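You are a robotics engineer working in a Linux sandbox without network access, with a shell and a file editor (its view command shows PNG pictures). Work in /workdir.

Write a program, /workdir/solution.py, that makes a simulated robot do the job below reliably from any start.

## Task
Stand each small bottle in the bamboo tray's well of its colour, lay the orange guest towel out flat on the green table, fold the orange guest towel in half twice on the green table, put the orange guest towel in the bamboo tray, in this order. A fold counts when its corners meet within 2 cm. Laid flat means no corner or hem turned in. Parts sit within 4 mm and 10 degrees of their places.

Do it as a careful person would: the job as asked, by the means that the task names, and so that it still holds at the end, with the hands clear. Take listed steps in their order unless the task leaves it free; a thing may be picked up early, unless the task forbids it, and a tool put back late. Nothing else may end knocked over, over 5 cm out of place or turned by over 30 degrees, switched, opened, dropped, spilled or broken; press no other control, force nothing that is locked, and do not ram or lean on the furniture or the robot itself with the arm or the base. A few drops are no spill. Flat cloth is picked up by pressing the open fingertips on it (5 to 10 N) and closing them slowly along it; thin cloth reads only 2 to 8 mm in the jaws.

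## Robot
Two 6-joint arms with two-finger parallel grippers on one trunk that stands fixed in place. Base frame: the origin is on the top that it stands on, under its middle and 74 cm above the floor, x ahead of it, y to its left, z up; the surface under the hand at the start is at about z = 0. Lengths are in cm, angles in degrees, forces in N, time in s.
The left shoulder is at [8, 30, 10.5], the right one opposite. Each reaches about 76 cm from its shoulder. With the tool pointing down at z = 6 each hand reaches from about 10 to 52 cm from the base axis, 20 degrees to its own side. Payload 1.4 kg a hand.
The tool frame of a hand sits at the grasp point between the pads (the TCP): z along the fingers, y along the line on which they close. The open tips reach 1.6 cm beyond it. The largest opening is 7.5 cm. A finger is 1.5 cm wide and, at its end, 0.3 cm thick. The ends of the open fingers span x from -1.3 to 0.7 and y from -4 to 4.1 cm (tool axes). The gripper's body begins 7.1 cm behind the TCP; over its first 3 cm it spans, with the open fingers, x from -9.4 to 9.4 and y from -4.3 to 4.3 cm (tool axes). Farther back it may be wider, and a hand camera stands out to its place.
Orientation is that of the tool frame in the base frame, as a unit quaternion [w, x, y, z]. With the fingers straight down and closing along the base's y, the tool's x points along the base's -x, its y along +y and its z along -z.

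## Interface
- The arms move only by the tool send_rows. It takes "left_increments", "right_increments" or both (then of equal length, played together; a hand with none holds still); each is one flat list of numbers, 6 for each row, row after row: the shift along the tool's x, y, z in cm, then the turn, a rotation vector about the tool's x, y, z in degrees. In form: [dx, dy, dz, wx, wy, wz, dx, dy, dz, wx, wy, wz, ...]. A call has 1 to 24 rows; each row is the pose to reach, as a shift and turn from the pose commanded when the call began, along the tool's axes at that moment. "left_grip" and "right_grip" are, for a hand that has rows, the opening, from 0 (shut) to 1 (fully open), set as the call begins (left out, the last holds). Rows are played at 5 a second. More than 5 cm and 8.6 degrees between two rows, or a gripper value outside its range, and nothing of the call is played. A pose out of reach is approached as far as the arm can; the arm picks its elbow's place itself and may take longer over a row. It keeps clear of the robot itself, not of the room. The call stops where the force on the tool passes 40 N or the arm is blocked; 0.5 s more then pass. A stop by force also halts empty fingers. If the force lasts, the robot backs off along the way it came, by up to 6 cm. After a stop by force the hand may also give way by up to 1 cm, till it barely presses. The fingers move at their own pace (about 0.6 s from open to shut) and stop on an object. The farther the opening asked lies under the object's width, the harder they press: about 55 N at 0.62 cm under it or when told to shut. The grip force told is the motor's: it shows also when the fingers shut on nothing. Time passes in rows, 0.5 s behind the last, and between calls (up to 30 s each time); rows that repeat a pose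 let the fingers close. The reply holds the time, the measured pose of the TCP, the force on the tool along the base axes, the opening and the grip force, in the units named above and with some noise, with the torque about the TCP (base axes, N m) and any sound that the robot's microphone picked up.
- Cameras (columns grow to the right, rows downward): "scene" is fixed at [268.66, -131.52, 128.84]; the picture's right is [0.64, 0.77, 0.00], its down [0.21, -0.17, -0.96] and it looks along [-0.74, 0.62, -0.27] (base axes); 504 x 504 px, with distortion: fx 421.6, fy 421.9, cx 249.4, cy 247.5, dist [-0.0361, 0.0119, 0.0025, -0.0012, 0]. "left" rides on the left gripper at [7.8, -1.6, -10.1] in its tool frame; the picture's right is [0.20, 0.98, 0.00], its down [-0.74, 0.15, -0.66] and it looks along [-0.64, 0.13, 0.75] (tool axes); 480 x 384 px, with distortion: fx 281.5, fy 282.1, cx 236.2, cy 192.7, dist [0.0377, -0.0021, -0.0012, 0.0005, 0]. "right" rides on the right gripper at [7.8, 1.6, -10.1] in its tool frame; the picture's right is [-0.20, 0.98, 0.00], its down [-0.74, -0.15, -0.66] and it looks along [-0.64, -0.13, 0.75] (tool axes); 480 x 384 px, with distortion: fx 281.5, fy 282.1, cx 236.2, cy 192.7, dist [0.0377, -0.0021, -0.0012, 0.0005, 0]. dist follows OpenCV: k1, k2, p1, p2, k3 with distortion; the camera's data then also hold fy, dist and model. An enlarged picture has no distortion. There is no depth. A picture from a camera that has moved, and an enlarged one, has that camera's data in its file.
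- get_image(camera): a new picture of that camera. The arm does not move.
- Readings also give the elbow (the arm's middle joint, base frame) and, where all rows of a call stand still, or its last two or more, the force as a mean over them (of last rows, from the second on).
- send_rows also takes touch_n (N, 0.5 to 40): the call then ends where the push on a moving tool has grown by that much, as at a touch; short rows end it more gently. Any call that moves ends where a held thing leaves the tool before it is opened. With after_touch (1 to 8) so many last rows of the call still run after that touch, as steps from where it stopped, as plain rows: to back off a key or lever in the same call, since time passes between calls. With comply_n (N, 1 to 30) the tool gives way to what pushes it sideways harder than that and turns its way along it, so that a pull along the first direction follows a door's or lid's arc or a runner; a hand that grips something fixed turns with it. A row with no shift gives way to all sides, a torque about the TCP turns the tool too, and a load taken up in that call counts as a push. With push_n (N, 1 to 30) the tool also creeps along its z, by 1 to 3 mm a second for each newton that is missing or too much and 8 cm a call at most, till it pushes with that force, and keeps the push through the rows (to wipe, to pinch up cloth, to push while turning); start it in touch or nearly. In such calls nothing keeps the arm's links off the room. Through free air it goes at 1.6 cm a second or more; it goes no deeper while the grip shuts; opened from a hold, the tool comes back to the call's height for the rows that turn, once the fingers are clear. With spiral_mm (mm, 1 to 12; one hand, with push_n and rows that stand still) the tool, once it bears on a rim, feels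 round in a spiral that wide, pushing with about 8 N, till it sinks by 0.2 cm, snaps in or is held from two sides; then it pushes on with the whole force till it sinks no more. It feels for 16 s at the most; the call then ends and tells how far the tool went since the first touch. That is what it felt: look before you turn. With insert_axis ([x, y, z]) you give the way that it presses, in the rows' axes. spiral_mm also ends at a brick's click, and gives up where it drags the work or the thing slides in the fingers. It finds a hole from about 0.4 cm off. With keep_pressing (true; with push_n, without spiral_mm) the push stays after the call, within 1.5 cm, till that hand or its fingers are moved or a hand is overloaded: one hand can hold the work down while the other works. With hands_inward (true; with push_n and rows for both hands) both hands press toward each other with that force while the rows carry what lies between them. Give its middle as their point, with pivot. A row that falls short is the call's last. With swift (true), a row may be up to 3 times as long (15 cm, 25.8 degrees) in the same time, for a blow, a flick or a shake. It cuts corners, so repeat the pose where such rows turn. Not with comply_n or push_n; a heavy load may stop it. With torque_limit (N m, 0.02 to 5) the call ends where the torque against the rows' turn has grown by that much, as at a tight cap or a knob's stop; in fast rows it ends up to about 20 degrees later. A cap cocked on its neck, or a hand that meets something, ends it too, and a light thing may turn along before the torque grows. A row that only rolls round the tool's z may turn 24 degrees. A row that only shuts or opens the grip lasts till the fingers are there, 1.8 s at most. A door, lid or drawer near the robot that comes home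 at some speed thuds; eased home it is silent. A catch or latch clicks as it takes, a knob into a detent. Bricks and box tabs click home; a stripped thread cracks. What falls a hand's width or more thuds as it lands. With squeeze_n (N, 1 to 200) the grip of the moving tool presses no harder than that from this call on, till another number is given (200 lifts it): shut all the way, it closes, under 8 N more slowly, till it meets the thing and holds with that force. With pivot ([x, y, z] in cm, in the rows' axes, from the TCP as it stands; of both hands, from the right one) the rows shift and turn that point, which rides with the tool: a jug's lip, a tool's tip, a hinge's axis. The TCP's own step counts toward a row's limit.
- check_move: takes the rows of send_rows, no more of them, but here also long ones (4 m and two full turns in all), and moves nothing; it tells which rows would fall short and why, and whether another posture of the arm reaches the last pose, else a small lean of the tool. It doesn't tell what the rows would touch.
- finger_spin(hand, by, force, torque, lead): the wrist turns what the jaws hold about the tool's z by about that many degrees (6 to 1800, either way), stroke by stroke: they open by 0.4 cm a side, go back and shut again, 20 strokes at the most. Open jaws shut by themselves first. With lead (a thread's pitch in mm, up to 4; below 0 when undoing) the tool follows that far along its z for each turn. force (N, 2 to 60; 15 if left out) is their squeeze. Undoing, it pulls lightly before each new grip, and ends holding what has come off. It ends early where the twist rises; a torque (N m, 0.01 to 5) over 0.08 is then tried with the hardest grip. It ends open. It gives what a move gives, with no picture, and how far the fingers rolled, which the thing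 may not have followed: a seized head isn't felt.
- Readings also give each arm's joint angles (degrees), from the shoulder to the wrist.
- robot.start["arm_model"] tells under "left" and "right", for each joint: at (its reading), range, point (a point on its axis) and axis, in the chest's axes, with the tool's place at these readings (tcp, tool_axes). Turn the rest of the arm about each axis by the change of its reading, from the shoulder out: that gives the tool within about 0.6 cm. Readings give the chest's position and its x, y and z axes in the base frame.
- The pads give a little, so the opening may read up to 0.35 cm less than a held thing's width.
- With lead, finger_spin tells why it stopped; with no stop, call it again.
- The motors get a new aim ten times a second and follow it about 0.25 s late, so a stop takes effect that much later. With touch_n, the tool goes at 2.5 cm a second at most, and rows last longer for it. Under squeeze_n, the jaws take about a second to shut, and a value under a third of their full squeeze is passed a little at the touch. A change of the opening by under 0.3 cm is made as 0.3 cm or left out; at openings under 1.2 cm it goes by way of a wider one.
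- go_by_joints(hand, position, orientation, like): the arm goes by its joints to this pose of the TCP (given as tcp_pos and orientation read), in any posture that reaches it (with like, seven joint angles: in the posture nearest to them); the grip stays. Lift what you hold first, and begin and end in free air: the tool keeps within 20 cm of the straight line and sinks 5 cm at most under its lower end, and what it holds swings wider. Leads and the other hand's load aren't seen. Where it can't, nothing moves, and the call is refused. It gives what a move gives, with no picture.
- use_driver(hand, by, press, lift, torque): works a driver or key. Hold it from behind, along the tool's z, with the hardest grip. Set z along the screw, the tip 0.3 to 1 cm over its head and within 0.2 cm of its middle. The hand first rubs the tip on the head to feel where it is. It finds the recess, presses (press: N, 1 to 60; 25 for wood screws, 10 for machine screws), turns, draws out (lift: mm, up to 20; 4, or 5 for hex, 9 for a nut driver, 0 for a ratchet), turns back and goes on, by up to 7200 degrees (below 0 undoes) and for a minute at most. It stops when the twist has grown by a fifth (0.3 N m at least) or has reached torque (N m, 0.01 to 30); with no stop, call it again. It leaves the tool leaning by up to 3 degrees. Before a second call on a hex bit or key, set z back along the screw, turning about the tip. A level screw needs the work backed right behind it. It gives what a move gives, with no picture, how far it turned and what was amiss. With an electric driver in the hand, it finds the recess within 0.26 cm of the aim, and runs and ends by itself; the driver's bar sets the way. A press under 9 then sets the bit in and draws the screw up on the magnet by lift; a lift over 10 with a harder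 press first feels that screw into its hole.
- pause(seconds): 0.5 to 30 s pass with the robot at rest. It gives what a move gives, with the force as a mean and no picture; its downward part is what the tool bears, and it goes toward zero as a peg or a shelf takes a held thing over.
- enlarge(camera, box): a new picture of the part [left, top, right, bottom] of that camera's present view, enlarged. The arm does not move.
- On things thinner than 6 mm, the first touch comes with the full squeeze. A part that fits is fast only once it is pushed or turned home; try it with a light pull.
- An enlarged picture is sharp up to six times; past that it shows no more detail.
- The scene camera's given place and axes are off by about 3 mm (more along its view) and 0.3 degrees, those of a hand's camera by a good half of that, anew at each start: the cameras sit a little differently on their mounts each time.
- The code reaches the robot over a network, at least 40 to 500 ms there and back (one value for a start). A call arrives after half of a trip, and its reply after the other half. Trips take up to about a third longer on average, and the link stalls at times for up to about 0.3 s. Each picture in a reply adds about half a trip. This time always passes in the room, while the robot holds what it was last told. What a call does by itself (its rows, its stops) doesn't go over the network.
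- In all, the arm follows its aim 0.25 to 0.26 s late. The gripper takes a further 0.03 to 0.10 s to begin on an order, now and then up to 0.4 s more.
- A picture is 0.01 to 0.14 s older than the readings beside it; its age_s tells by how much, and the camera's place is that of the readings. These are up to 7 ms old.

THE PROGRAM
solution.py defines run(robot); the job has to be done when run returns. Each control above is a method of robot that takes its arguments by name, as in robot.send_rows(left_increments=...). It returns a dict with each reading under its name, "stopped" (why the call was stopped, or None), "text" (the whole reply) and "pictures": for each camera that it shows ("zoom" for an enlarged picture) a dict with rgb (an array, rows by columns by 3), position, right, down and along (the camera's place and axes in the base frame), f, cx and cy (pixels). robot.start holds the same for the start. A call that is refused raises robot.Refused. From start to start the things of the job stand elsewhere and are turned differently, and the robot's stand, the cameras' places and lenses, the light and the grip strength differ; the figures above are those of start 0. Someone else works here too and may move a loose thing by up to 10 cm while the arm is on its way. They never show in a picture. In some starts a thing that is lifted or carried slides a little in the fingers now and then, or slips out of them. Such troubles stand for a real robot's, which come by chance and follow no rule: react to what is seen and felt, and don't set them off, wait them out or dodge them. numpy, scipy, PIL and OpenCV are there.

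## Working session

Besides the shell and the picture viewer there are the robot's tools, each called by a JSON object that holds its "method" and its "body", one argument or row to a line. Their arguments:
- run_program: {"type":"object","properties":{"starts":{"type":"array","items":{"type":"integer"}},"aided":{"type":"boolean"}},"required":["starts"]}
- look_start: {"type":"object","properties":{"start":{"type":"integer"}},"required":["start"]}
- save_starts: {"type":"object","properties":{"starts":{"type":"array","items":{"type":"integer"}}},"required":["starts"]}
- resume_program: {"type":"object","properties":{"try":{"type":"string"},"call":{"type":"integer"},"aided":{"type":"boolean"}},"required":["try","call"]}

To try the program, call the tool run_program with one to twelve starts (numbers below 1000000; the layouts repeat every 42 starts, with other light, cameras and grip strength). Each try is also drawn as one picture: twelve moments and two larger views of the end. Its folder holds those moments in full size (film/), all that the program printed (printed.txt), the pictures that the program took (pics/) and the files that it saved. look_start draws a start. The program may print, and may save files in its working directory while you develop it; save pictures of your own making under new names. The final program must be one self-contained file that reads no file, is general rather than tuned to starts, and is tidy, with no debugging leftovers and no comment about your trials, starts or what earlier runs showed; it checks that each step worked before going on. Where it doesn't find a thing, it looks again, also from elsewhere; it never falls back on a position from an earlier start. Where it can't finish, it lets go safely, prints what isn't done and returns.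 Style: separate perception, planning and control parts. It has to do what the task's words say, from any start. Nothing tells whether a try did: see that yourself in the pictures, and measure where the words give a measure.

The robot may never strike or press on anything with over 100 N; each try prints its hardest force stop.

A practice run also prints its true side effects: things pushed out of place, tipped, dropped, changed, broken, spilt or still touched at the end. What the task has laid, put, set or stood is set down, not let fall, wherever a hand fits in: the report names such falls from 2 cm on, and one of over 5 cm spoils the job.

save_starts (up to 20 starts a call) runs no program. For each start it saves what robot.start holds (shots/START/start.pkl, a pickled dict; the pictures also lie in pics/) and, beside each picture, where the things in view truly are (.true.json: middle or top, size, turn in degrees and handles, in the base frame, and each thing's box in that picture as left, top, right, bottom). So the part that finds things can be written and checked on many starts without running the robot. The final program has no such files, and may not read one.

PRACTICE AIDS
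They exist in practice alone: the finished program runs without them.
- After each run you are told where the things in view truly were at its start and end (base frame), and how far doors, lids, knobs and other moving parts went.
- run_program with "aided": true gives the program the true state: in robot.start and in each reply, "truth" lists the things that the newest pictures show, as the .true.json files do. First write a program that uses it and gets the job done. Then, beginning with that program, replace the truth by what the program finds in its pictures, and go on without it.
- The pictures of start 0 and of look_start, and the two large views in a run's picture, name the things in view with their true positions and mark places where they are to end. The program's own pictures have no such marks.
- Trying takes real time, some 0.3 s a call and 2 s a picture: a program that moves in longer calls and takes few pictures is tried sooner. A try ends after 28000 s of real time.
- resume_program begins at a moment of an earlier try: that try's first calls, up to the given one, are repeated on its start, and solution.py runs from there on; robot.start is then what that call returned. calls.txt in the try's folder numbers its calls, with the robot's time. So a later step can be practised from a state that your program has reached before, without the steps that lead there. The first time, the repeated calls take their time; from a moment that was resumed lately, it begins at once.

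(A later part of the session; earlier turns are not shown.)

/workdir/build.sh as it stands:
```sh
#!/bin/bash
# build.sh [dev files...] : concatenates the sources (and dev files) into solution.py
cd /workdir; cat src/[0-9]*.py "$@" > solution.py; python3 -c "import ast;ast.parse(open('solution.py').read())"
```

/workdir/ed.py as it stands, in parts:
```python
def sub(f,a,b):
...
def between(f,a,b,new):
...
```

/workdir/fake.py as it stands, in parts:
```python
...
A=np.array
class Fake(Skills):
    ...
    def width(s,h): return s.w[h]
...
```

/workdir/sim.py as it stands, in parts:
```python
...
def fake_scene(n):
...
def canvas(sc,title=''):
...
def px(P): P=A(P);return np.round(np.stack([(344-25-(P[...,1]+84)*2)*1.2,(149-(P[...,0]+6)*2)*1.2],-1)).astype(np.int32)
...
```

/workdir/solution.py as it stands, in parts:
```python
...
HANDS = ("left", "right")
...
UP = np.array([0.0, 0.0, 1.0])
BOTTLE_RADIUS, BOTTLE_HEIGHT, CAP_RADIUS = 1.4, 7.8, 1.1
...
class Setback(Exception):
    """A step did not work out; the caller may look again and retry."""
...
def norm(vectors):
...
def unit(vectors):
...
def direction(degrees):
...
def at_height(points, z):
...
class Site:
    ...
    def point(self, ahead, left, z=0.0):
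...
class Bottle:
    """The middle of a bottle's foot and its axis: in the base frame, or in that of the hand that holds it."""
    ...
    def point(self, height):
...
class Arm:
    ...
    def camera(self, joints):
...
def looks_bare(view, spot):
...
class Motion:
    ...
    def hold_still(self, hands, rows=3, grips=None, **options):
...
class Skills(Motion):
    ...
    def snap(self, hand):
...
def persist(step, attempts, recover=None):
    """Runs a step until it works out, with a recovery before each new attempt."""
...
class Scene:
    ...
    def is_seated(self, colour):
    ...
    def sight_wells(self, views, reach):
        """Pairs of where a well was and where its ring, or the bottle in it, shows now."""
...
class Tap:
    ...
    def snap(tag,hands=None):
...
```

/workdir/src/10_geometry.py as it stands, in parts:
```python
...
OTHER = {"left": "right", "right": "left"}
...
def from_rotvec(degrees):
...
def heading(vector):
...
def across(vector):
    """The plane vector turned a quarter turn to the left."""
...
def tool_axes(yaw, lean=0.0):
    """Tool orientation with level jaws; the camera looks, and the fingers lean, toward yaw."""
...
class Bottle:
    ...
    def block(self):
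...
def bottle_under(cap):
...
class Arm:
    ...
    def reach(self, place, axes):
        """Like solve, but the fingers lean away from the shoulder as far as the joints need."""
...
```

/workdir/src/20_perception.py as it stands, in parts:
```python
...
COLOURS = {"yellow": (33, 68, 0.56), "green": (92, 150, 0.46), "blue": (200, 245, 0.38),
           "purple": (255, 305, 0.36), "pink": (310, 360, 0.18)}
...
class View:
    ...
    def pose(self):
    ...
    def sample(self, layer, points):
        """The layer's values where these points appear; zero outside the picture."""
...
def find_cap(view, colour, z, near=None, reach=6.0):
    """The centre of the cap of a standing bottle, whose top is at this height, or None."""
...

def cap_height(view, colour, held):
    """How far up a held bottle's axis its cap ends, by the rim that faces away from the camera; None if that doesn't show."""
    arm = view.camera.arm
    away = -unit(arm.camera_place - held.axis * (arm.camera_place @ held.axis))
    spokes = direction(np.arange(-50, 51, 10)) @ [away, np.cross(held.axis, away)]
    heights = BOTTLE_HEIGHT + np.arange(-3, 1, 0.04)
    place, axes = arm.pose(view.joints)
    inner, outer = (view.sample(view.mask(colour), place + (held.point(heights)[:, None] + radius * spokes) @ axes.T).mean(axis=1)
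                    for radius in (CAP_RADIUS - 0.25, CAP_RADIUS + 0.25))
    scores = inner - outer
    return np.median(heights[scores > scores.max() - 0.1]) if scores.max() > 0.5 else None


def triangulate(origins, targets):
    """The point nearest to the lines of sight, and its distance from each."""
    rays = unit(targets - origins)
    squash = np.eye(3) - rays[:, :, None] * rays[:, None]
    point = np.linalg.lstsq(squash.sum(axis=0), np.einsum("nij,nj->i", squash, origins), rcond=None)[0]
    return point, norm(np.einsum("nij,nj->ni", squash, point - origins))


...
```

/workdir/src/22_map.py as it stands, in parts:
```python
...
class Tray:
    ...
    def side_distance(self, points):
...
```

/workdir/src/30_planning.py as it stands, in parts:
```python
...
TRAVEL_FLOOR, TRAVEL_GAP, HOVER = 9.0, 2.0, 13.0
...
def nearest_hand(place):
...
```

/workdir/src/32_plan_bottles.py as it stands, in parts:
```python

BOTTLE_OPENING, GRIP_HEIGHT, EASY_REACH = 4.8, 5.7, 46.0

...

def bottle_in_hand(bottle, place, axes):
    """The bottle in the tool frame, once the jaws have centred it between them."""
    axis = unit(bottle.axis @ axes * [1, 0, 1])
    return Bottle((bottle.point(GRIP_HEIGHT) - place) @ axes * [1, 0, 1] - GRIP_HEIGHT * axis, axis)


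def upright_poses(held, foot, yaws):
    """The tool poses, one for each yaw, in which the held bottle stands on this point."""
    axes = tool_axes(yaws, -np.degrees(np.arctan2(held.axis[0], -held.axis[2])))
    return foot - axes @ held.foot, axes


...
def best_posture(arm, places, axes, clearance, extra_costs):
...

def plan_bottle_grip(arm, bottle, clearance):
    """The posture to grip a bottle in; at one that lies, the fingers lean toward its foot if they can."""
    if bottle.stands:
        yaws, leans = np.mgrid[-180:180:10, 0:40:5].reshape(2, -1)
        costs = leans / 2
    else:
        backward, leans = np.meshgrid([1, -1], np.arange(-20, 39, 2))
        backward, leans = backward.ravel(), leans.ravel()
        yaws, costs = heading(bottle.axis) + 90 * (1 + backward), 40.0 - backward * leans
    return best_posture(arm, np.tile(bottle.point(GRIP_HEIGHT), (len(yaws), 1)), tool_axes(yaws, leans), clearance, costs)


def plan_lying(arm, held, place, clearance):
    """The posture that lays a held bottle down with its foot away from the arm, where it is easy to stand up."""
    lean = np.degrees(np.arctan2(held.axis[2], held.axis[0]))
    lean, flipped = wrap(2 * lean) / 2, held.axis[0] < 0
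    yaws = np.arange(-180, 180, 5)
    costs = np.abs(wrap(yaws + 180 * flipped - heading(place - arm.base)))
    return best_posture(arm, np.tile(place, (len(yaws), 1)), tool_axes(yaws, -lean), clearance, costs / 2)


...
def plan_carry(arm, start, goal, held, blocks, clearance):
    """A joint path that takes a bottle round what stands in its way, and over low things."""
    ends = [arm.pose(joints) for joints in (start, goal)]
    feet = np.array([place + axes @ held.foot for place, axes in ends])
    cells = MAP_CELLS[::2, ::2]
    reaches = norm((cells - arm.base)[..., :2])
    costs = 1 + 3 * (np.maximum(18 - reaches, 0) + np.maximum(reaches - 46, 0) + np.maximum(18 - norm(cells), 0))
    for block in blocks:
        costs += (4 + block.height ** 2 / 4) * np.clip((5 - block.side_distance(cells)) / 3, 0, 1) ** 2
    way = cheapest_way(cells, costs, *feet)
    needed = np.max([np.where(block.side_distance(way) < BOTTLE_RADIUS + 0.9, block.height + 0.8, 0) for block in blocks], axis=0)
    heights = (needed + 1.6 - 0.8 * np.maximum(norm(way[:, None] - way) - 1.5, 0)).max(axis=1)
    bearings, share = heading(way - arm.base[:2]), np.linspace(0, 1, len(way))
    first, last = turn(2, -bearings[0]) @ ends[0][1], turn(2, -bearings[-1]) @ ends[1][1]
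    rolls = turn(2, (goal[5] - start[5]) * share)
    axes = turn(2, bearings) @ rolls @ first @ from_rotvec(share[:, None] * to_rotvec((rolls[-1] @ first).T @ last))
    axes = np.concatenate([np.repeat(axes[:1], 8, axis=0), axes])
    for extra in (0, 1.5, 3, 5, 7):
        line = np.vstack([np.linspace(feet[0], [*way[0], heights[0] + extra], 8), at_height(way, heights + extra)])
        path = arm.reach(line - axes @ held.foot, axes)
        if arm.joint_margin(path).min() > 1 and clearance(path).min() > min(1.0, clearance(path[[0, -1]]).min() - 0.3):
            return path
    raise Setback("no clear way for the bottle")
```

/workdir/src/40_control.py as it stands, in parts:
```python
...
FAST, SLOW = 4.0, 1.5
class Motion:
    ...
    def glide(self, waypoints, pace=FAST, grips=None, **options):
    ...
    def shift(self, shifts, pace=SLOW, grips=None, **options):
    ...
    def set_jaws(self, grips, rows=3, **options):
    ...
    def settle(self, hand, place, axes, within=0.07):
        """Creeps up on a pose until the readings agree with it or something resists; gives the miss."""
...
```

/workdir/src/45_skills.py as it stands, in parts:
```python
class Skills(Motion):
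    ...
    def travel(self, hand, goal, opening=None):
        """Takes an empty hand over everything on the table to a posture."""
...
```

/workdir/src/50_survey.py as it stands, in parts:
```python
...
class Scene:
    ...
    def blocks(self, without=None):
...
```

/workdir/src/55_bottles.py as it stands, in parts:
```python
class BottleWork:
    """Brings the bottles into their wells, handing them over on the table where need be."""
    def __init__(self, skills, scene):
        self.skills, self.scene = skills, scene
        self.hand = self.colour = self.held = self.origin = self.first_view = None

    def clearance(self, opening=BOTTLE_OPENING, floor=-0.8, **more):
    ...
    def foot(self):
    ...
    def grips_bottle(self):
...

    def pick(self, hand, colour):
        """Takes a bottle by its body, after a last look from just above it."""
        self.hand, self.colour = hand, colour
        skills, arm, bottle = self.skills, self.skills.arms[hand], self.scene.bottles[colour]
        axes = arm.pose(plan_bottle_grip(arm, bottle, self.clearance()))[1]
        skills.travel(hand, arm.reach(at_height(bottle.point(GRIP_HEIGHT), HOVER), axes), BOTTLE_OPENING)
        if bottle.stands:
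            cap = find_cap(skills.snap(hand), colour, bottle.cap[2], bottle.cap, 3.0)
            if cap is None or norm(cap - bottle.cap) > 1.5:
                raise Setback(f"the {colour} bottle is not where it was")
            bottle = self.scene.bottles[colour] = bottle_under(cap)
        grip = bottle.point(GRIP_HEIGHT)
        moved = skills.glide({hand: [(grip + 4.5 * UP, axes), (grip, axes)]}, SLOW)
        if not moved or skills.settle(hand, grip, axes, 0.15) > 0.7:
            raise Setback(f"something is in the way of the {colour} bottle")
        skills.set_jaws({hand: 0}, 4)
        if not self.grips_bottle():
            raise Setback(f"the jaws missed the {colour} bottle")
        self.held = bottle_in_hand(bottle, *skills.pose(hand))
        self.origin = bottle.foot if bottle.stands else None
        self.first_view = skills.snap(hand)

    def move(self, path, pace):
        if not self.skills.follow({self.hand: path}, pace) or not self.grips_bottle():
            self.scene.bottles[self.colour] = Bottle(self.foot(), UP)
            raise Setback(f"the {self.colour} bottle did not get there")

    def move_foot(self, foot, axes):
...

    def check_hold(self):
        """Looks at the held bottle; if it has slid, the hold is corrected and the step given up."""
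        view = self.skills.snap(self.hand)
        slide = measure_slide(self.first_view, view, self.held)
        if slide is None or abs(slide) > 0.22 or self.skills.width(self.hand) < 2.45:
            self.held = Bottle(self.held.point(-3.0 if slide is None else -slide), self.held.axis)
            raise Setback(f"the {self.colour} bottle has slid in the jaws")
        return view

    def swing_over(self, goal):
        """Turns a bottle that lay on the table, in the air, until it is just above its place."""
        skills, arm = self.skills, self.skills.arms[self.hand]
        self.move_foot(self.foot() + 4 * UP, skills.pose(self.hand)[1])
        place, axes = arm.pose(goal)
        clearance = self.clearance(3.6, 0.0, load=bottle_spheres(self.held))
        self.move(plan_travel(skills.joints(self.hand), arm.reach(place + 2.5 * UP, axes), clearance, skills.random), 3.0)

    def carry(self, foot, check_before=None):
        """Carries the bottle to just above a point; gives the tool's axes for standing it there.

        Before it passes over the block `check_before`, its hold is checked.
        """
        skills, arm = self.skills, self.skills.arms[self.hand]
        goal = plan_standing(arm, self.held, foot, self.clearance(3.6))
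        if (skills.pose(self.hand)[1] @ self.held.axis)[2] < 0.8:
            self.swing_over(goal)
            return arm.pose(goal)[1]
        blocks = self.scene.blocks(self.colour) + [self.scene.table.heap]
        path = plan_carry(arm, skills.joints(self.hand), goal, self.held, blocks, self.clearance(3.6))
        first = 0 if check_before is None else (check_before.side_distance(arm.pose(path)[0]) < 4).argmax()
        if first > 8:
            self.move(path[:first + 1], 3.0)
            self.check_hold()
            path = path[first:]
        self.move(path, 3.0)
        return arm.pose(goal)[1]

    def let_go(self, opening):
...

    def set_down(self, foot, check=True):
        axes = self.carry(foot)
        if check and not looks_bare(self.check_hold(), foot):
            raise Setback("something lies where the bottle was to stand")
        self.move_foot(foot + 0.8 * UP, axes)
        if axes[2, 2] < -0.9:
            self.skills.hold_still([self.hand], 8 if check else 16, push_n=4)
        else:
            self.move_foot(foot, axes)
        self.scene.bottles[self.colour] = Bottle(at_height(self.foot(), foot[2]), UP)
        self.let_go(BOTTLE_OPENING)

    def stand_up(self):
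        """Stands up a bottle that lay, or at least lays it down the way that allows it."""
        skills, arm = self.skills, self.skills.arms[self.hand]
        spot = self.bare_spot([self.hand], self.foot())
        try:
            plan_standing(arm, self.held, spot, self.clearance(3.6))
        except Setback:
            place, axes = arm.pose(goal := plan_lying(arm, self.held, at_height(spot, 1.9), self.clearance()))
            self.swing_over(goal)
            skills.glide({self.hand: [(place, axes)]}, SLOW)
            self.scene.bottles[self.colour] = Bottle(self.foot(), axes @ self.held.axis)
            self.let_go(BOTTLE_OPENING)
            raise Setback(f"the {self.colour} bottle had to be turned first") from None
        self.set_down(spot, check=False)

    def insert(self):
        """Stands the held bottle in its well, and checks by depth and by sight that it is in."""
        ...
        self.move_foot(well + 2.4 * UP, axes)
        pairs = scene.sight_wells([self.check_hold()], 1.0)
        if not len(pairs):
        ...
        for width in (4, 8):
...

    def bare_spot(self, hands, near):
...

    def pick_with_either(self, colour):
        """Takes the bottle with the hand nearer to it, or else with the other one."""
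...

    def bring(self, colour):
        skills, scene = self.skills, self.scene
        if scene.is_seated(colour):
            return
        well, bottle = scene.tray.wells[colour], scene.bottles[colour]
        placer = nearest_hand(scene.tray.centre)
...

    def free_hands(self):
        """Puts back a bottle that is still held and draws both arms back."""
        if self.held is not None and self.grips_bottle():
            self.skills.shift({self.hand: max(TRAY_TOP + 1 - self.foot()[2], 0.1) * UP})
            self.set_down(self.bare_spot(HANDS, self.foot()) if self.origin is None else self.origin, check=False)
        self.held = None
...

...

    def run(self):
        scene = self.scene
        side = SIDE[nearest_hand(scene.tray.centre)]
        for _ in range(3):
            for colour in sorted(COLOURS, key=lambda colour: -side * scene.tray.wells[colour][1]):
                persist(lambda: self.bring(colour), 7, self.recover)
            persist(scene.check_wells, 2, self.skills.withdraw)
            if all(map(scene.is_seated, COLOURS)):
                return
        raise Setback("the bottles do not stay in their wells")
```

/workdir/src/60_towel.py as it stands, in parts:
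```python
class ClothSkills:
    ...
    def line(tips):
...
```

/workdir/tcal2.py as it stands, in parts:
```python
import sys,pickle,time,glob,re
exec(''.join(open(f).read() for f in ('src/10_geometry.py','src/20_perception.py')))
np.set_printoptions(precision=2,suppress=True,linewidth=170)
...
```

```bash
cd /workdir && grep -H "STOPPED\|Trying" runs/02[0-9]*/printed.txt runs/053*/printed.txt | sed 's#/printed.txt##; s#runs/##' | cut -c1-170 | head -70; ls runs | grep -c '^02[0-3]'
```

```text
020_start1:Trying again: something lies where the bottle was to stand.
020_start1:Trying again: something lies where the bottle was to stand.
020_start1:Trying again: something lies where the bottle was to stand.
020_start1:Trying again: something lies where the bottle was to stand.
020_start17:Trying again: something lies where the bottle was to stand.
020_start17:Trying again: something lies where the bottle was to stand.
020_start17:Trying again: something lies where the bottle was to stand.
020_start17:Trying again: something lies where the bottle was to stand.
020_start17:Trying again: something lies where the bottle was to stand.
020_start17:Trying again: something lies where the bottle was to stand.
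020_start26:Trying again: something lies where the bottle was to stand.
020_start26:Trying again: something lies where the bottle was to stand.
020_start26:Trying again: something lies where the bottle was to stand.
020_start26:Trying again: something lies where the bottle was to stand.
020_start26:Trying again: something lies where the bottle was to stand.
020_start26:Trying again: something lies where the bottle was to stand.
020_start3:Trying again: something lies where the bottle was to stand.
020_start3:Trying again: the yellow bottle is not where it was.
020_start3:Trying again: the yellow bottle is not where it was.
020_start3:Trying again: the yellow bottle is not where it was.
020_start3:Trying again: the yellow bottle is not where it was.
020_start3:STOPPED 415 stopped in row 20 (right hand): the held thing left the tool; the commanded pose is now the measured one
020_start3:Trying again: the yellow bottle did not get there.
020_start39:Trying again: something lies where the bottle was to stand.
020_start39:STOPPED 238 stopped in row 12 (left hand): it sank and bears again, or is held from two sides; the commanded pose is now the measured one
020_start39:STOPPED 268 stopped in row 12 (left hand): it sank and bears again, or is held from two sides; the commanded pose is now the measured one
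020_start39:STOPPED 291 stopped in row 12 (left hand): it sank and bears again, or is held from two sides; the commanded pose is now the measured one
020_start8:Trying again: something lies where the bottle was to stand.
020_start8:Trying again: something lies where the bottle was to stand.
020_start8:Trying again: something lies where the bottle was to stand.
020_start8:Trying again: something lies where the bottle was to stand.
020_start8:Trying again: something lies where the bottle was to stand.
020_start8:Trying again: something lies where the bottle was to stand.
021_start17:STOPPED 194 stopped in row 20 (right hand): the held thing left the tool; the commanded pose is now th
021_start17:Trying again: the green bottle did not get there.
021_start39:Trying again: the yellow bottle does not go into its well.
021_start39:Trying again: the left hand can't get there.
021_start39:Trying again: the left hand can't get there.
021_start39:Trying again: the left hand can't get there.
021_start39:STOPPED 434 stopped in row 1 (left hand): the force on the tool passed its limit at 40 N (the readings
021_start39:Trying again: the jaws missed the yellow bottle.
021_start39:STOPPED 570 stopped in row 3 (left hand): the force on the tool passed its limit at 41 N (the readings
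021_start39:STOPPED 576 stopped in row 3 (left hand): the force on the tool passed its limit at 42 N (the readings
021_start39:Trying again: the green bottle does not go into its well.
021_start39:Trying again: the jaws missed the green bottle.
021_start39:Trying again: the right hand can't get there.
021_start39:Trying again: the jaws missed the green bottle.
021_start39:Trying again: the jaws missed the green bottle.
021_start39:Trying again: the jaws missed the green bottle.
023_start1:STOPPED 229 stopped in row 6 (right hand): the held thing left the tool; the commanded pose is now the
023_start1:Trying again: the right hand can't get there.
023_start1:STOPPED 366 stopped in row 8 (left hand): the held thing left the tool; the commanded pose is now the 
023_start1:Trying again: the yellow bottle did not get there.
023_start1:Trying again: the right hand can't get there.
023_start1:Trying again: the right hand can't get there.
023_start1:Trying again: the left arm was stopped on its way.
023_start1:Trying again: the left arm was stopped on its way.
023_start39:Trying again: the purple bottle had to be turned first.
023_start39:Trying again: the jaws missed the purple bottle.
023_start39:Trying again: the right hand can't get there.
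023_start39:Trying again: the right hand can't get there.
023_start39:Trying again: the right hand can't get there.
023_start39:Trying again: the right hand can't get there.
023_start39:Trying again: the right hand can't get there.
023_start39:Trying again: the right hand can't get there.
025_start1:STOPPED 43 stopped in row 4 (right hand): the held thing left the tool; the commanded pose is now the
025_start17:STOPPED 47 stopped in row 2 (right hand): the held thing left the tool; the commanded pose is now the
026_start1:STOPPED 32 stopped in row 4 (right hand): the held thing left the tool; the commanded pose is now the
026_start14:STOPPED 48 stopped in row 4 (left hand): the held thing left the tool; the commanded pose is now the 
027_start1:STOPPED 16 stopped in row 2 (right hand): the held thing left the tool; the commanded pose is now the
14
```

```bash
cd /workdir && export OMP_NUM_THREADS=1; cat runs/053_start29/printed.txt | cut -c1-200 | head -12; python bt.py 053_start29 foam 284 300 | cut -c1-230; cat runs/053_start20/printed.txt | cut -c1-200 | head; python bt.py 053_start20 mist 236 256 | cut -c1-230
```

```text
Trying again: the yellow bottle has slid in the jaws.
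Trying again: the green bottle has slid in the jaws.
STOPPED 347 stopped in row 20 (left hand): the held thing left the tool; the commanded pose is now the
Trying again: the green bottle did not get there.
Trying again: the right hand can't get there.
Trying again: the right hand can't get there.
Trying again: the right hand can't get there.
Trying again: the right hand can't get there.
FAILED 684 Setback("the right hand can't get there") ['run:2504', 'run:1921', 'persist:1565', '<lambda>:1921', 'bring:1891', 'pick_with_either:1882', 'pick:1750', 'plan_bottle_grip:1016', 'best_postur
284 t531 l rows4 g0.0 p[22.11  5.37  5.74] w2.66 gf56.0 F[-0.9  0.9 -0.2]  
285 PIC left {'centre': [21.2, 4.4, 3.9], 'size': [2.8, 2.8, 7.8], 'yaw': 118.0, 'tilt': 0}
286 t536 l rows20 g- p[21.61 37.79 10.48] w2.66 gf56.0 F[-1.  -0.5 -1.3]  
287 PIC left {'centre': [21.9, 38.8, 7.3], 'size': [2.8, 2.8, 7.8], 'yaw': -136.0, 'tilt': 1}
288 t537 l rows3 g- p[21.65 37.75 10.45] w2.66 gf56.0 F[-1.3 -0.1 -1.7]  
289 t542 l rows20 g- p[22.34  5.51  8.19] w2.66 gf55.2 F[-0.6  2.1 -0.6]  
290 t543 l rows3 g- p[22.19  5.31  7.29] w2.66 gf55.6 F[-1.1  3.1 -1.1]  
291 t547 l rows16 g- p[22.19  5.31  7.24] w2.66 gf56.0 F[-0.1 -0.7  5.2] {'push_n': 4} 
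292 t548 l rows3 g0.64 p[22.16  5.34  7.11] w4.86 gf0.0 F[0.3 1.8 1.2]  
293 t550 l rows4 g- p[22.15  5.35 13.06] w4.86 gf0.0 F[-0.8  1.  -1. ]  
294 t551 l rows3 g0.65 p[22.16  5.34 13.06] w4.86 gf0.1 F[ 0.   0.9 -0.1]  
295 t554 l rows14 g1.0 p[27.77 40.15 18.44] w7.49 gf0.0 F[ 1.4 -0.1  1.2]  
296 t556 r rows3 g0.99 p[ 27.9  -40.1   18.21] w7.46 gf0.0 F[ 0.6 -0.1 -0.1]  
297 t557 r rows3 g1.0 p[ 27.74 -40.29  18.46] w7.46 gf0.0 F[ 0.7  0.2 -0.5]  
298 t561 l rows17 g1.0 p[32.59 29.93 43.1 ] w7.49 gf0.1 F[ 0.1 -1.  -0.4]  
299 t562 l rows1 g- p[32.58 29.93 43.1 ] w7.49 gf0.0 F[ 0.4 -0.9 -1. ]  
300 PIC left {'centre': [21.5, 4.0, 3.9], 'size': [2.8, 2.8, 7.8], 'yaw': 116.0, 'tilt': 0}
Trying again: the purple bottle has slid in the jaws.
Trying again: the purple bottle has slid in the jaws.
Trying again: the purple bottle has slid in the jaws.
Trying again: the left hand can't get there.
Trying again: the left hand can't get there.
Trying again: the left hand can't get there.
FAILED 497 Setback("the left hand can't get there") ['run:2504', 'run:1921', 'persist:1565', '<lambda>:1921', 'bring:1891', 'pick_with_either:1882', 'pick:1750', 'plan_bottle_grip:1016', 'best_posture
236 t435 r rows7 g- p[ 41.41 -55.3    6.72] w4.8 gf0.0 F[ 0.2 -1.4  0.7]  
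237 t437 r rows4 g0.0 p[ 41.38 -55.23   6.68] w2.65 gf58.1 F[ 0.3 -1.   2.3]  
238 PIC right {'centre': [41.5, -54.2, 4.3], 'size': [2.8, 2.8, 7.8], 'yaw': 2.0, 'tilt': 1}
239 t442 r rows21 g- p[ 24.17 -37.68   7.41] w2.65 gf57.5 F[ 2.2 -1.9 -0.3]  
240 t447 r rows21 g- p[20.74  3.25  7.64] w2.12 gf57.3 F[-0.6 -1.9  0.4]  
241 PIC right {'centre': [20.7, 0.0, 4.0], 'size': [2.8, 2.8, 7.8], 'yaw': -165.0, 'tilt': 29}
242 t448 r rows4 g- p[20.79  3.22 10.02] w2.12 gf57.7 F[-0.4 -0.8 -2. ]  
243 t453 r rows17 g- p[ 24.94 -39.37   8.  ] w2.12 gf57.8 F[-1.3  0.9 -1.7]  
244 t457 r rows17 g- p[ 41.69 -54.94  11.66] w2.12 gf58.1 F[ 4.4 -2.2  1.3]  
245 t458 r rows5 g- p[ 41.65 -54.96   8.01] w2.12 gf58.3 F[-1.   0.7  0.8]  
246 t462 r rows16 g- p[ 41.6  -54.97   7.93] w2.12 gf57.7 F[0.5 0.2 5.6] {'push_n': 4} 
247 t464 r rows3 g0.64 p[ 41.7  -54.95   7.65] w4.82 gf0.1 F[-0.4  1.3  0.5]  
248 t465 r rows4 g- p[ 41.72 -54.99  13.48] w4.82 gf0.1 F[-4.4  1.9 -2.1]  
249 t467 r rows3 g0.64 p[ 41.72 -54.99  13.49] w4.82 gf0.0 F[-1.9  1.3 -1.7]  
250 t469 r rows8 g1.0 p[ 27.69 -40.24  18.45] w7.5 gf0.0 F[ 2.1 -1.7  1.3]  
251 t470 l rows3 g1.0 p[27.65 40.33 18.52] w7.5 gf0.1 F[-0.1 -0.6  0.3]  
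252 t472 l rows3 g1.0 p[27.79 40.15 18.37] w7.5 gf0.0 F[-1.8 -0.2 -1.6]  
253 t476 l rows19 g1.0 p[34.03 37.29 40.64] w7.5 gf0.0 F[ 0.2  0.6 -1. ]  
254 t477 l rows1 g- p[34.03 37.28 40.65] w7.5 gf0.2 F[ 0.3  0.6 -1.5]  
255 PIC left {'centre': [41.5, -54.6, 1.8], 'size': [2.8, 2.8, 7.8], 'yaw': 93.0, 'tilt': 90}
256 t481 l rows13 g1.0 p[26.27 14.17 21.23] w7.5 gf0.0 F[-1.4  0.7 -1.1]  
```

```bash
cd /workdir && cat ed.py && cat > p1.py <<'E'
from ed import *
between('src/20_perception.py','def cap_height(','def triangulate(','''def cap_height(view, colour, held):
    """How far up a held bottle's axis its cap ends, by its far rim, its colour and its label; None if they don't fit."""
    arm = view.camera.arm
    near = unit(arm.camera_place - held.axis * (arm.camera_place @ held.axis))
    spokes = direction(np.arange(-40, 41, 10)) @ [near, np.cross(held.axis, near)]
    heights = BOTTLE_HEIGHT + np.arange(-2.5, 0.8, 0.04)
    place, axes = arm.pose(view.joints)

    def arcs(layer, below, radius):
        return view.sample(layer, place + (held.point(heights - below)[:, None] + radius * spokes) @ axes.T)

    logs, mask = np.log(view.image + 0.03), view.mask(colour)
    rim = np.minimum(norm(arcs(logs, 0, 0.15 - CAP_RADIUS) - arcs(logs, 0, -0.15 - CAP_RADIUS)), 1)
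    head = np.mean([arcs(mask, below, CAP_RADIUS) for below in (0.5, 1.2)] + [arcs(mask, below, BOTTLE_RADIUS) for below in (2.2, 2.9)], axis=0)
    scores = (rim + head - arcs(mask, 3.9, BOTTLE_RADIUS) / 2).mean(axis=1)
    return np.median(heights[scores > scores.max() - 0.05]) if scores.max() > 1.3 else None


''')
f='src/55_bottles.py'
sub(f,'self.hand = self.colour = self.held = self.origin = self.first_view = None','self.hand = self.colour = self.held = self.cap_end = None')
sub(f,'''        self.origin = bottle.foot if bottle.stands else None
        self.first_view = skills.snap(hand)
''','''        self.cap_end = cap_height(skills.snap(hand), colour, self.held) or BOTTLE_HEIGHT
''')
between(f,'    def check_hold(','    def swing_over(','''    def check_hold(self):
        """Looks how far the held bottle has slid in the jaws, and allows for it from now on."""
        view = self.skills.snap(self.hand)
        cap_end = cap_height(view, self.colour, self.held) if self.skills.width(self.hand) > 2.45 else None
        slide = LONGEST_SLIDE - self.slide() if cap_end is None else self.cap_end - cap_end
        self.held = Bottle(self.held.point(-slide), self.held.axis)
        return view

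    def slide(self):
        return -self.held.foot @ self.held.axis - GRIP_HEIGHT

    def check_firm_hold(self):
        view = self.check_hold()
        if self.slide() > 1.0:
            raise Setback(f"the {self.colour} bottle has slid too far in the jaws")
        return view

''')
sub(f,'''            self.check_hold()
            path = path[first:]
''','''            self.check_firm_hold()
            return self.carry(foot)
''')
between(f,'    def set_down(','    def stand_up(','''    def touch_down(self):
        """Lets the hand sink until it, or what it holds, bears on something."""
        down = -UP @ self.skills.pose(self.hand)[1]
        for _ in range(4):
            height = self.skills.pose(self.hand)[0][2]
            self.skills.hold_still([self.hand], 6, push_n=4, insert_axis=down.tolist())
            if self.skills.pose(self.hand)[0][2] > height - 0.15:
                return

    def set_down(self, foot, check=True):
        axes = self.carry(foot)
        if not looks_bare(self.check_hold(), foot) and check:
            raise Setback("something lies where the bottle was to stand")
        self.move_foot(foot + 0.8 * UP, axes)
        self.touch_down()
        self.scene.bottles[self.colour] = Bottle(at_height(self.foot(), foot[2]), UP)
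        self.let_go(BOTTLE_OPENING)

''')
sub(f,'pairs = scene.sight_wells([self.check_hold()], 1.0)','pairs = scene.sight_wells([self.check_firm_hold()], 1.0)')
sub(f,'''"""Puts back a bottle that is still held and draws both arms back."""''','''"""Stands a bottle that is still held on the bare table and draws both arms back."""''')
sub(f,'self.set_down(self.bare_spot(HANDS, self.foot()) if self.origin is None else self.origin, check=False)','self.set_down(self.bare_spot([self.hand], self.foot()), check=False)')
s=open(f).read();i=s.index('    def run(self):')
open(f,'w').write(s[:i]+'''    def run(self):
        """Fills the farthest well first; a bottle that gives trouble waits for the others."""
        scene, troubles = self.scene, dict.fromkeys(COLOURS, 0)
        order = sorted(COLOURS, key=lambda colour: -abs(scene.tray.wells[colour][1]))
        for _ in range(BOTTLE_MOVES):
            if all(map(scene.is_seated, COLOURS)):
                persist(scene.check_wells, 2, self.skills.withdraw)
            waiting = [colour for colour in order if not scene.is_seated(colour)]
            if not waiting:
                return
            colour = min(waiting, key=lambda colour: troubles[colour] // 2)
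            try:
                self.bring(colour)
            except Setback as setback:
                print(f"Trying again: {setback}.")
                troubles[colour] += 1
                persist(self.recover, 3)
        raise Setback("the bottles do not come to stand in their wells")
''')
sub(f,'''        if scene.is_seated(colour):
            return
        well, bottle''','''        well, bottle''')
f='src/32_plan_bottles.py'
sub(f,'BOTTLE_OPENING, GRIP_HEIGHT, EASY_REACH = 4.8, 5.7, 46.0','BOTTLE_OPENING, GRIP_HEIGHT, LONGEST_SLIDE, EASY_REACH = 4.8, 5.7, 2.5, 46.0\nBOTTLE_MOVES = 24')
sub(f,'heights = (needed + 1.6 - 0.8','heights = (needed + 1.8 - 0.8')
sub(f,'block.height + 0.8, 0)','block.height + 0.5, 0)')
sub(f,'''    costs = 1 + 3 * (np.maximum(18 - reaches, 0) + np.maximum(reaches - 46, 0) + np.maximum(18 - norm(cells), 0))''','''    costs = 1 + 3 * (np.maximum(18 - reaches, 0) + np.maximum(reaches - 46, 0) + np.maximum(18 - norm(cells), 0)) + np.maximum(28 - reaches, 0) / 5''')
E
python p1.py && ./build.sh && python -c "import ast;ast.parse(open('solution.py').read())"; cat sim.py | head -60; cat fake.py | head -80
```

```text
def sub(f,a,b):
    s=open(f).read();assert s.count(a)==1,(f,a,s.count(a));open(f,'w').write(s.replace(a,b))
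def between(f,a,b,new):
    s=open(f).read();i=s.index(a);j=s.index(b,i) if b else len(s);open(f,'w').write(s[:i]+new+s[j:])
"""offline scene from the true layout"""
from fake import *
import lay
def fake_scene(n):
    L=lay.layout(n);cells=MAP_CELLS[...,:2]
    def box(c,w,l,yaw):
        q=np.abs(Site(A(c[:2],float),yaw).local(cells));return (q[...,0]<w/2)&(q[...,1]<l/2)
    top=box(L['table'],69,119,0);b,g=L['bam'],L['grey']
    stuff=box(b['centre'],*b['size'][:2],b['yaw'])|box(g['centre'],*g['size'][:2],g['yaw'])|box((6,30),7,20,0)|box((6,-30),7,20,0)|(norm(cells)<7)
    T=TableMap.__new__(TableMap);T.room=distance_from(~top|stuff);T.inside=distance_from(~top);T.clutter=Block(TRAY_TOP,distance_from(top&stuff))
    al=direction(b['yaw']-90);al*=np.sign(al[0]);tr=Tray.__new__(Tray);tr.along=al;tr.centre=A(b['centre'][:2]);tr.bed=tr.centre+BED_OFFSET*al;tr.block=Block(TRAY_TOP,tr.side_distance)
    tr.wells={c:at_height(tr.centre-14*al+across(al)*4.1*(i-2),2.6) for i,c in enumerate(COLOURS)}
    k=Fake();sc=Scene(k);sc.table,sc.tray=T,tr;sc.bottles={c:Bottle(at_height(w,.6),UP) for c,w in tr.wells.items()};sc.mask=top*1+stuff;sc.find_tray=lambda:0
    return k,sc
def canvas(sc,title=''):
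    im=np.ascontiguousarray(A([[40,40,40],[150,175,140],[200,140,60]],np.uint8)[sc.mask][::-1,::-1][:,25:-45]);im=cv2.resize(im,None,fx=1.2,fy=1.2)
    cv2.putText(im,title,(2,12),0,.42,(255,255,255),1);return im
def px(P): P=A(P);return np.round(np.stack([(344-25-(P[...,1]+84)*2)*1.2,(149-(P[...,0]+6)*2)*1.2],-1)).astype(np.int32)
def poly(im,P,col,closed=False): cv2.polylines(im,[px(P)],closed,col,1)
def outline(S,size): return S.point(A([1,1,-1,-1])*size[0]/2,A([1,-1,-1,1])*size[1]/2)
"""kinematic stand-in for the robot, to test plans offline"""
from off import *
A=np.array
class Fake(Skills):
    def __init__(s,n=1):
        class R: pass
        r=R();r.start=pickle.load(open(f'/workdir/shots/{n}/start.pkl','rb'));super().__init__(r)
        s.q={h:PARKED+[25*SIDE[h],0,0,0,0,0] for h in HANDS};s.w=dict.fromkeys(HANDS,.4);s.log=[]
    def joints(s,h): return s.q[h]
    def width(s,h): return s.w[h]
    def follow(s,paths,pace=0,grips=None,**o):
        for h,p in paths.items(): s.q[h]=p[-1]
        s.log.append(paths);return True
    def play(s,rows,grips=None,**o): return s.follow(rows)
class NoScene:
    def blocks(s): return []
def rect(S,a,l,sa,sl):
    return Corner(S.point(a,l)[:2],A([-sa*direction(S.yaw),-sl*across(direction(S.yaw))]),A([30,28.]),0)
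def rep(k,W,tag):
    P=k.log[-1];g=min(k.arms[h].clearance(P[h],[],k.arms[OTHER[h]].all_spheres(P[OTHER[h]] if OTHER[h] in P else k.q[OTHER[h]],3.6),3.6,floor=-1.5).min() for h in P)
    print(tag,f'gap {g:.1f}',*(f'{h[0]} m {Arm.joint_margin(P[h]).min():.0f} dq {np.abs(np.diff(P[h],axis=0)).max():.0f} q {P[h][-1].round().astype(int)} ys {yaw_and_slant(k.pose(h)[1]).round().astype(int)}' for h in P))
_pc=plan_carrying
import builtins
def plan_carrying_dbg(arms,starts,tips,yaws,gaps):
    P=_pc(arms,starts,tips,yaws,gaps);G=gaps(P)
    for i in range(0,len(P),2): print(tips[i,:,2].round(),P[i].round().astype(int).tolist(),G[i].round(1))
    return P
def dbg(): _pc.__globals__["plan_carrying"]=plan_carrying_dbg
```

```bash
cd /workdir && cat > p2.py <<'E'
from ed import *
f='src/32_plan_bottles.py'
between(f,'def bottle_in_hand(','def upright_poses(','''def bottle_in_hand(bottle, place, axes):
    """The bottle in the tool frame, once the jaws have centred it between them."""
    height = (place - bottle.foot) @ bottle.axis
    axis = unit(bottle.axis @ axes * [1, 0, 1])
    return Bottle((bottle.point(height) - place) @ axes * [1, 0, 1] - height * axis, axis)


''')
between(f,'def plan_bottle_grip(','def plan_lying(','''def plan_bottle_grip(arm, bottle, clearance):
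    """The posture to grip a bottle in. One that lies is best taken near its cap, with level jaws that lean toward its foot."""
    if bottle.stands:
        yaws, leans = np.mgrid[-180:180:10, 0:40:5].reshape(2, -1)
        return best_posture(arm, np.tile(bottle.point(GRIP_HEIGHT), (len(yaws), 1)), tool_axes(yaws, leans), clearance, leans / 2)
    backward, leans, rolls, twists, lower = np.mgrid[-1:2:2, -20:39:4, -24:25:12, -16:17:16, 0:4.1:2].reshape(5, -1)
    axes = from_rotvec(np.outer(rolls, bottle.axis)) @ tool_axes(heading(bottle.axis) + 90 * (1 + backward) + twists, leans)
    places = bottle.point(GRIP_HEIGHT - lower) - axes[..., 2] * np.abs(rolls)[:, None] / 25
    return best_posture(arm, places, axes, clearance, 20 * lower + 2 * np.abs(rolls) + 2 * np.abs(twists) - backward * leans)


''')
f='src/55_bottles.py'
between(f,'    def pick(self, hand, colour):','    def move(self','''    def pick(self, hand, colour):
        """Takes a bottle by its body: one that stands after a last look, one that lies after feeling for the ground."""
        self.hand, self.colour = hand, colour
        skills, arm, bottle = self.skills, self.skills.arms[hand], self.scene.bottles[colour]
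        grip, axes = arm.pose(plan_bottle_grip(arm, bottle, self.clearance()))
        skills.travel(hand, arm.reach(at_height(grip, HOVER), axes), BOTTLE_OPENING)
        if bottle.stands:
            cap = find_cap(skills.snap(hand), colour, bottle.cap[2], bottle.cap, 3.0)
            if cap is None or norm(cap - bottle.cap) > 1.5:
                raise Setback(f"the {colour} bottle is not where it was")
            bottle = self.scene.bottles[colour] = bottle_under(cap)
        grip = bottle.point(GRIP_HEIGHT) if bottle.stands else grip + 1.8 * UP
        moved = skills.glide({hand: [(grip + 4.5 * UP, axes), (grip, axes)]}, SLOW)
        if not moved or skills.settle(hand, grip, axes, 0.15) > 0.7:
            raise Setback(f"something is in the way of the {colour} bottle")
        if not bottle.stands:
            self.touch_down()
            skills.shift({hand: 0.3 * UP})
        skills.set_jaws({hand: 0}, 4)
        if not self.grips_bottle():
            raise Setback(f"the jaws missed the {colour} bottle")
        self.held, self.slid = bottle_in_hand(bottle, *skills.pose(hand)), 0.0
        self.cap_end = cap_height(skills.snap(hand), colour, self.held) or BOTTLE_HEIGHT

''')
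sub(f,'self.hand = self.colour = self.held = self.cap_end = None','self.hand = self.colour = self.held = self.cap_end = self.slid = None')
between(f,'        slide = LONGEST_SLIDE - self.slide()','    def check_firm_hold','''        slide = LONGEST_SLIDE - self.slid if cap_end is None else self.cap_end - cap_end
        self.held, self.slid = Bottle(self.held.point(-slide), self.held.axis), self.slid + slide
        return view

''')
sub(f,'if self.slide() > 1.0:','if self.slid > 1.0:')
E
python p2.py && ./build.sh && cat > t51.py <<'E'
from sim import *
k,sc=fake_scene(int(sys.argv[1]));sc.bottles={c:b for c,b in list(sc.bottles.items())[:3]};sc.bottles['pink']=None
rng=np.random.default_rng(0);im=canvas(sc);S=2.5;im=cv2.resize(im,None,fx=S,fy=S,interpolation=0);t=time.time();n=0;bad=0
B=BottleWork(k,sc);B.colour='pink'
while n<260:
    c=A([rng.uniform(-2,62),rng.uniform(-66,72),1.9]);ax=at_height(direction(rng.uniform(0,360)),0);b=Bottle(c-3.9*ax,ax)
    sp=b.point(np.linspace(0,7.8,5))
    if sc.table.inside(c)<1 or sc.table.clutter.side_distance(sp).min()<1.3: continue
    if n%2 and min(norm((c-a.base)[:2]) for a in k.arms.values())>20 and norm(c[:2])>18: continue
    sc.bottles['pink']=b;ok='';n+=1
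    for h in sorted(HANDS,key=lambda h:h!=nearest_hand(c)):
        B.hand=h
        try: plan_bottle_grip(k.arms[h],b,B.clearance());ok=h;break
        except Setback: pass
    P=(px(sp[[0,-1]])*S).astype(int);cv2.line(im,tuple(P[0].tolist()),tuple(P[1].tolist()),(255,0,0) if not ok else (0,0,255) if ok==nearest_hand(c) else (255,255,255),2);bad+=not ok
print(bad,n,(time.time()-t)/n);cv2.imwrite('view/m.png',im[...,::-1])
E
export OMP_NUM_THREADS=1; python t51.py 29
```

```text
17 260 0.34787527689566977
```

View /workdir/view/m.png

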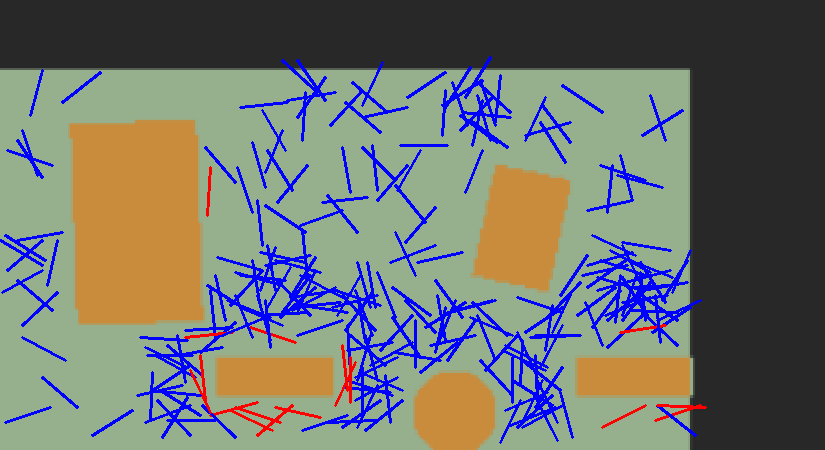

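```bash
cd /workdir && cat > p3.py <<'E'
from ed import *
f='src/32_plan_bottles.py'
sub(f,'def plan_bottle_grip(arm, bottle, clearance):','def plan_bottle_grip(arm, bottle, clearance, above=0.0):')
sub(f,'- axes[..., 2] * np.abs(rolls)[:, None] / 25\n','- axes[..., 2] * np.abs(rolls)[:, None] / 25 + above * UP\n')
sub(f,'BOTTLE_MOVES = 24','BOTTLE_MOVES, STRADDLE_OPENING = 24, 1.9')
f='src/55_bottles.py'
between(f,'    def pick_with_either(','    def bring(','''    def find_posture(self, colour, opening=BOTTLE_OPENING, above=0.0):
        """Chooses the nearer hand that can get at a bottle, and gives its posture there or None."""
        bottle = self.scene.bottles[colour]
        first = nearest_hand(bottle.foot)
        for hand in (first, OTHER[first]):
            self.hand, self.colour = hand, colour
            with contextlib.suppress(Setback):
                return plan_bottle_grip(self.skills.arms[hand], bottle, self.clearance(opening), above)
        return None

    def draw_out(self, colour):
        """Rests the half-shut fingertips astride a bottle that lies against something, and draws it clear."""
        skills, bottle = self.skills, self.scene.bottles[colour]
        joints = self.find_posture(colour, STRADDLE_OPENING, 2.4)
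        if joints is None:
            raise Setback(f"no hand can get at the {colour} bottle")
        hand, middle = self.hand, bottle.point(BOTTLE_HEIGHT / 2)
        place, axes = skills.arms[hand].pose(joints)
        skills.travel(hand, skills.arms[hand].reach(at_height(place, HOVER), axes), STRADDLE_OPENING)
        skills.glide({hand: [(place + 1.5 * UP, axes)]}, SLOW)
        self.touch_down()
        shift = plan_drawing(skills.arms[hand], bottle, self.scene.table, self.scene.blocks(colour))
        skills.shift({hand: shift}, 0.6, touch_n=20)
        skills.shift({hand: 1.5 * UP}, 0.4)
        self.scene.bottles[colour] = Bottle(bottle.foot + shift, bottle.axis)
        raise Setback(f"the {colour} bottle had to be drawn clear first")

    def pick_with_either(self, colour):
        if self.find_posture(colour) is None and not self.scene.bottles[colour].stands:
            self.draw_out(colour)
        self.pick(self.hand, colour)

''')
sub(f,"hand, middle = self.hand, bottle.point(BOTTLE_HEIGHT / 2)","hand = self.hand")
f='src/32_plan_bottles.py'
sub(f,'def plan_lying(','''def plan_drawing(arm, bottle, table, blocks):
    """The shift, across its axis, that gives a lying bottle the most room."""
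    shifts = np.outer([-6, -3, 3, 6], np.cross(UP, bottle.axis))
    middles = bottle.point(BOTTLE_HEIGHT / 2) + shifts
    rooms = [np.abs(block.side_distance(middles)) for block in blocks] + [table.inside(middles), norm((middles - arm.base)[:, :2]) - 10]
    stays = np.all([block.side_distance(middles) * block.side_distance(middles - shifts) > 0 for block in blocks], axis=0)
    return shifts[(np.min(rooms, axis=0) + 20 * stays).argmax()]


def plan_lying(''')
E
python p3.py && ./build.sh && cat > t52.py <<'E'
from sim import *
k,sc=fake_scene(29);sc.bottles={c:b for c,b in list(sc.bottles.items())[:3]}
B=BottleWork(k,sc);tr=sc.tray
def t(c,yaw,z=1.9):
    ax=at_height(direction(yaw),0);b=sc.bottles['pink']=Bottle(at_height(c,z)-3.9*ax,ax)
    q=B.find_posture('pink');s='grip '+B.hand if q is not None else ''
    if q is None:
        q=B.find_posture('pink',STRADDLE_OPENING,2.4);s='none' if q is None else f'straddle {B.hand} {q.round()} {plan_drawing(k.arms[B.hand],b,sc.table,sc.blocks("pink")).round()}'
    print(np.round(c,1),round(yaw),s)
for y in(90,-90):
    t((12.8,30.7),y);t((11,37),y);t((11,23),y);t((12.8,-30),y)
t((6,18.5),0);t((6,18.5),180);t((6,41.5),0);t((8.5,0),90)
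h=heading(tr.along)
for a in(-10,0,10):
    t(tr.centre+a*tr.along-across(tr.along)*(10.5+1.45),h);t(tr.centre+a*tr.along-across(tr.along)*(10.5-2.1),h+180,2.0)
t(tr.centre+18.3*tr.along,h+90);t(tr.centre-18.3*tr.along,h+90);t(tr.bed,h+30)
E
export OMP_NUM_THREADS=1; python t52.py
```

```text
[12.8 30.7] 90 none
[11 37] 90 none
[11 23] 90 none
[ 12.8 -30. ] 90 none
[12.8 30.7] -90 none
[11 37] -90 none
[11 23] -90 none
[ 12.8 -30. ] -90 none
[ 6.  18.5] 0 none
[ 6.  18.5] 180 none
[ 6.  41.5] 0 none
[8.5 0. ] 90 straddle right [87. 37. 79. 79. -1.  3.] [ 6. -0. -0.]
[22.1 40.7] 2 straddle left [ 22.  16. 113.  70.   7. -19.] [ 0. -6. -0.]
[22.  44.3] 182 straddle left [ 41. -12. 133.  51.  -5. -39.] [-0.  3. -0.]
[32.1 41.1] 2 straddle left [ 17.  35.  83.  80.   5. -14.] [ 0. -6. -0.]
[32.  44.6] 182 straddle left [ 33.  -3. 126.  38. -10. -29.] [-0.  3. -0.]
[42.1 41.4] 2 straddle left [ 15.  48.  57.  82.   2. -13.] [ 0. -6. -0.]
[42. 45.] 182 straddle left [ 28.   5. 123.  18. -15. -21.] [-0.  3. -0.]
[50.  53.6] 92 straddle left [  26.   54.   43.   81.   -0. -114.] [ 3.  0. -0.]
[13.4 52.4] 92 straddle left [79. 26. 99. 74. -5. 13.] [-6. -0.  0.]
[34.4 53.1] 32 straddle left [38. 36. 76. 67. -0. -6.] [ 2. -3. -0.]
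```

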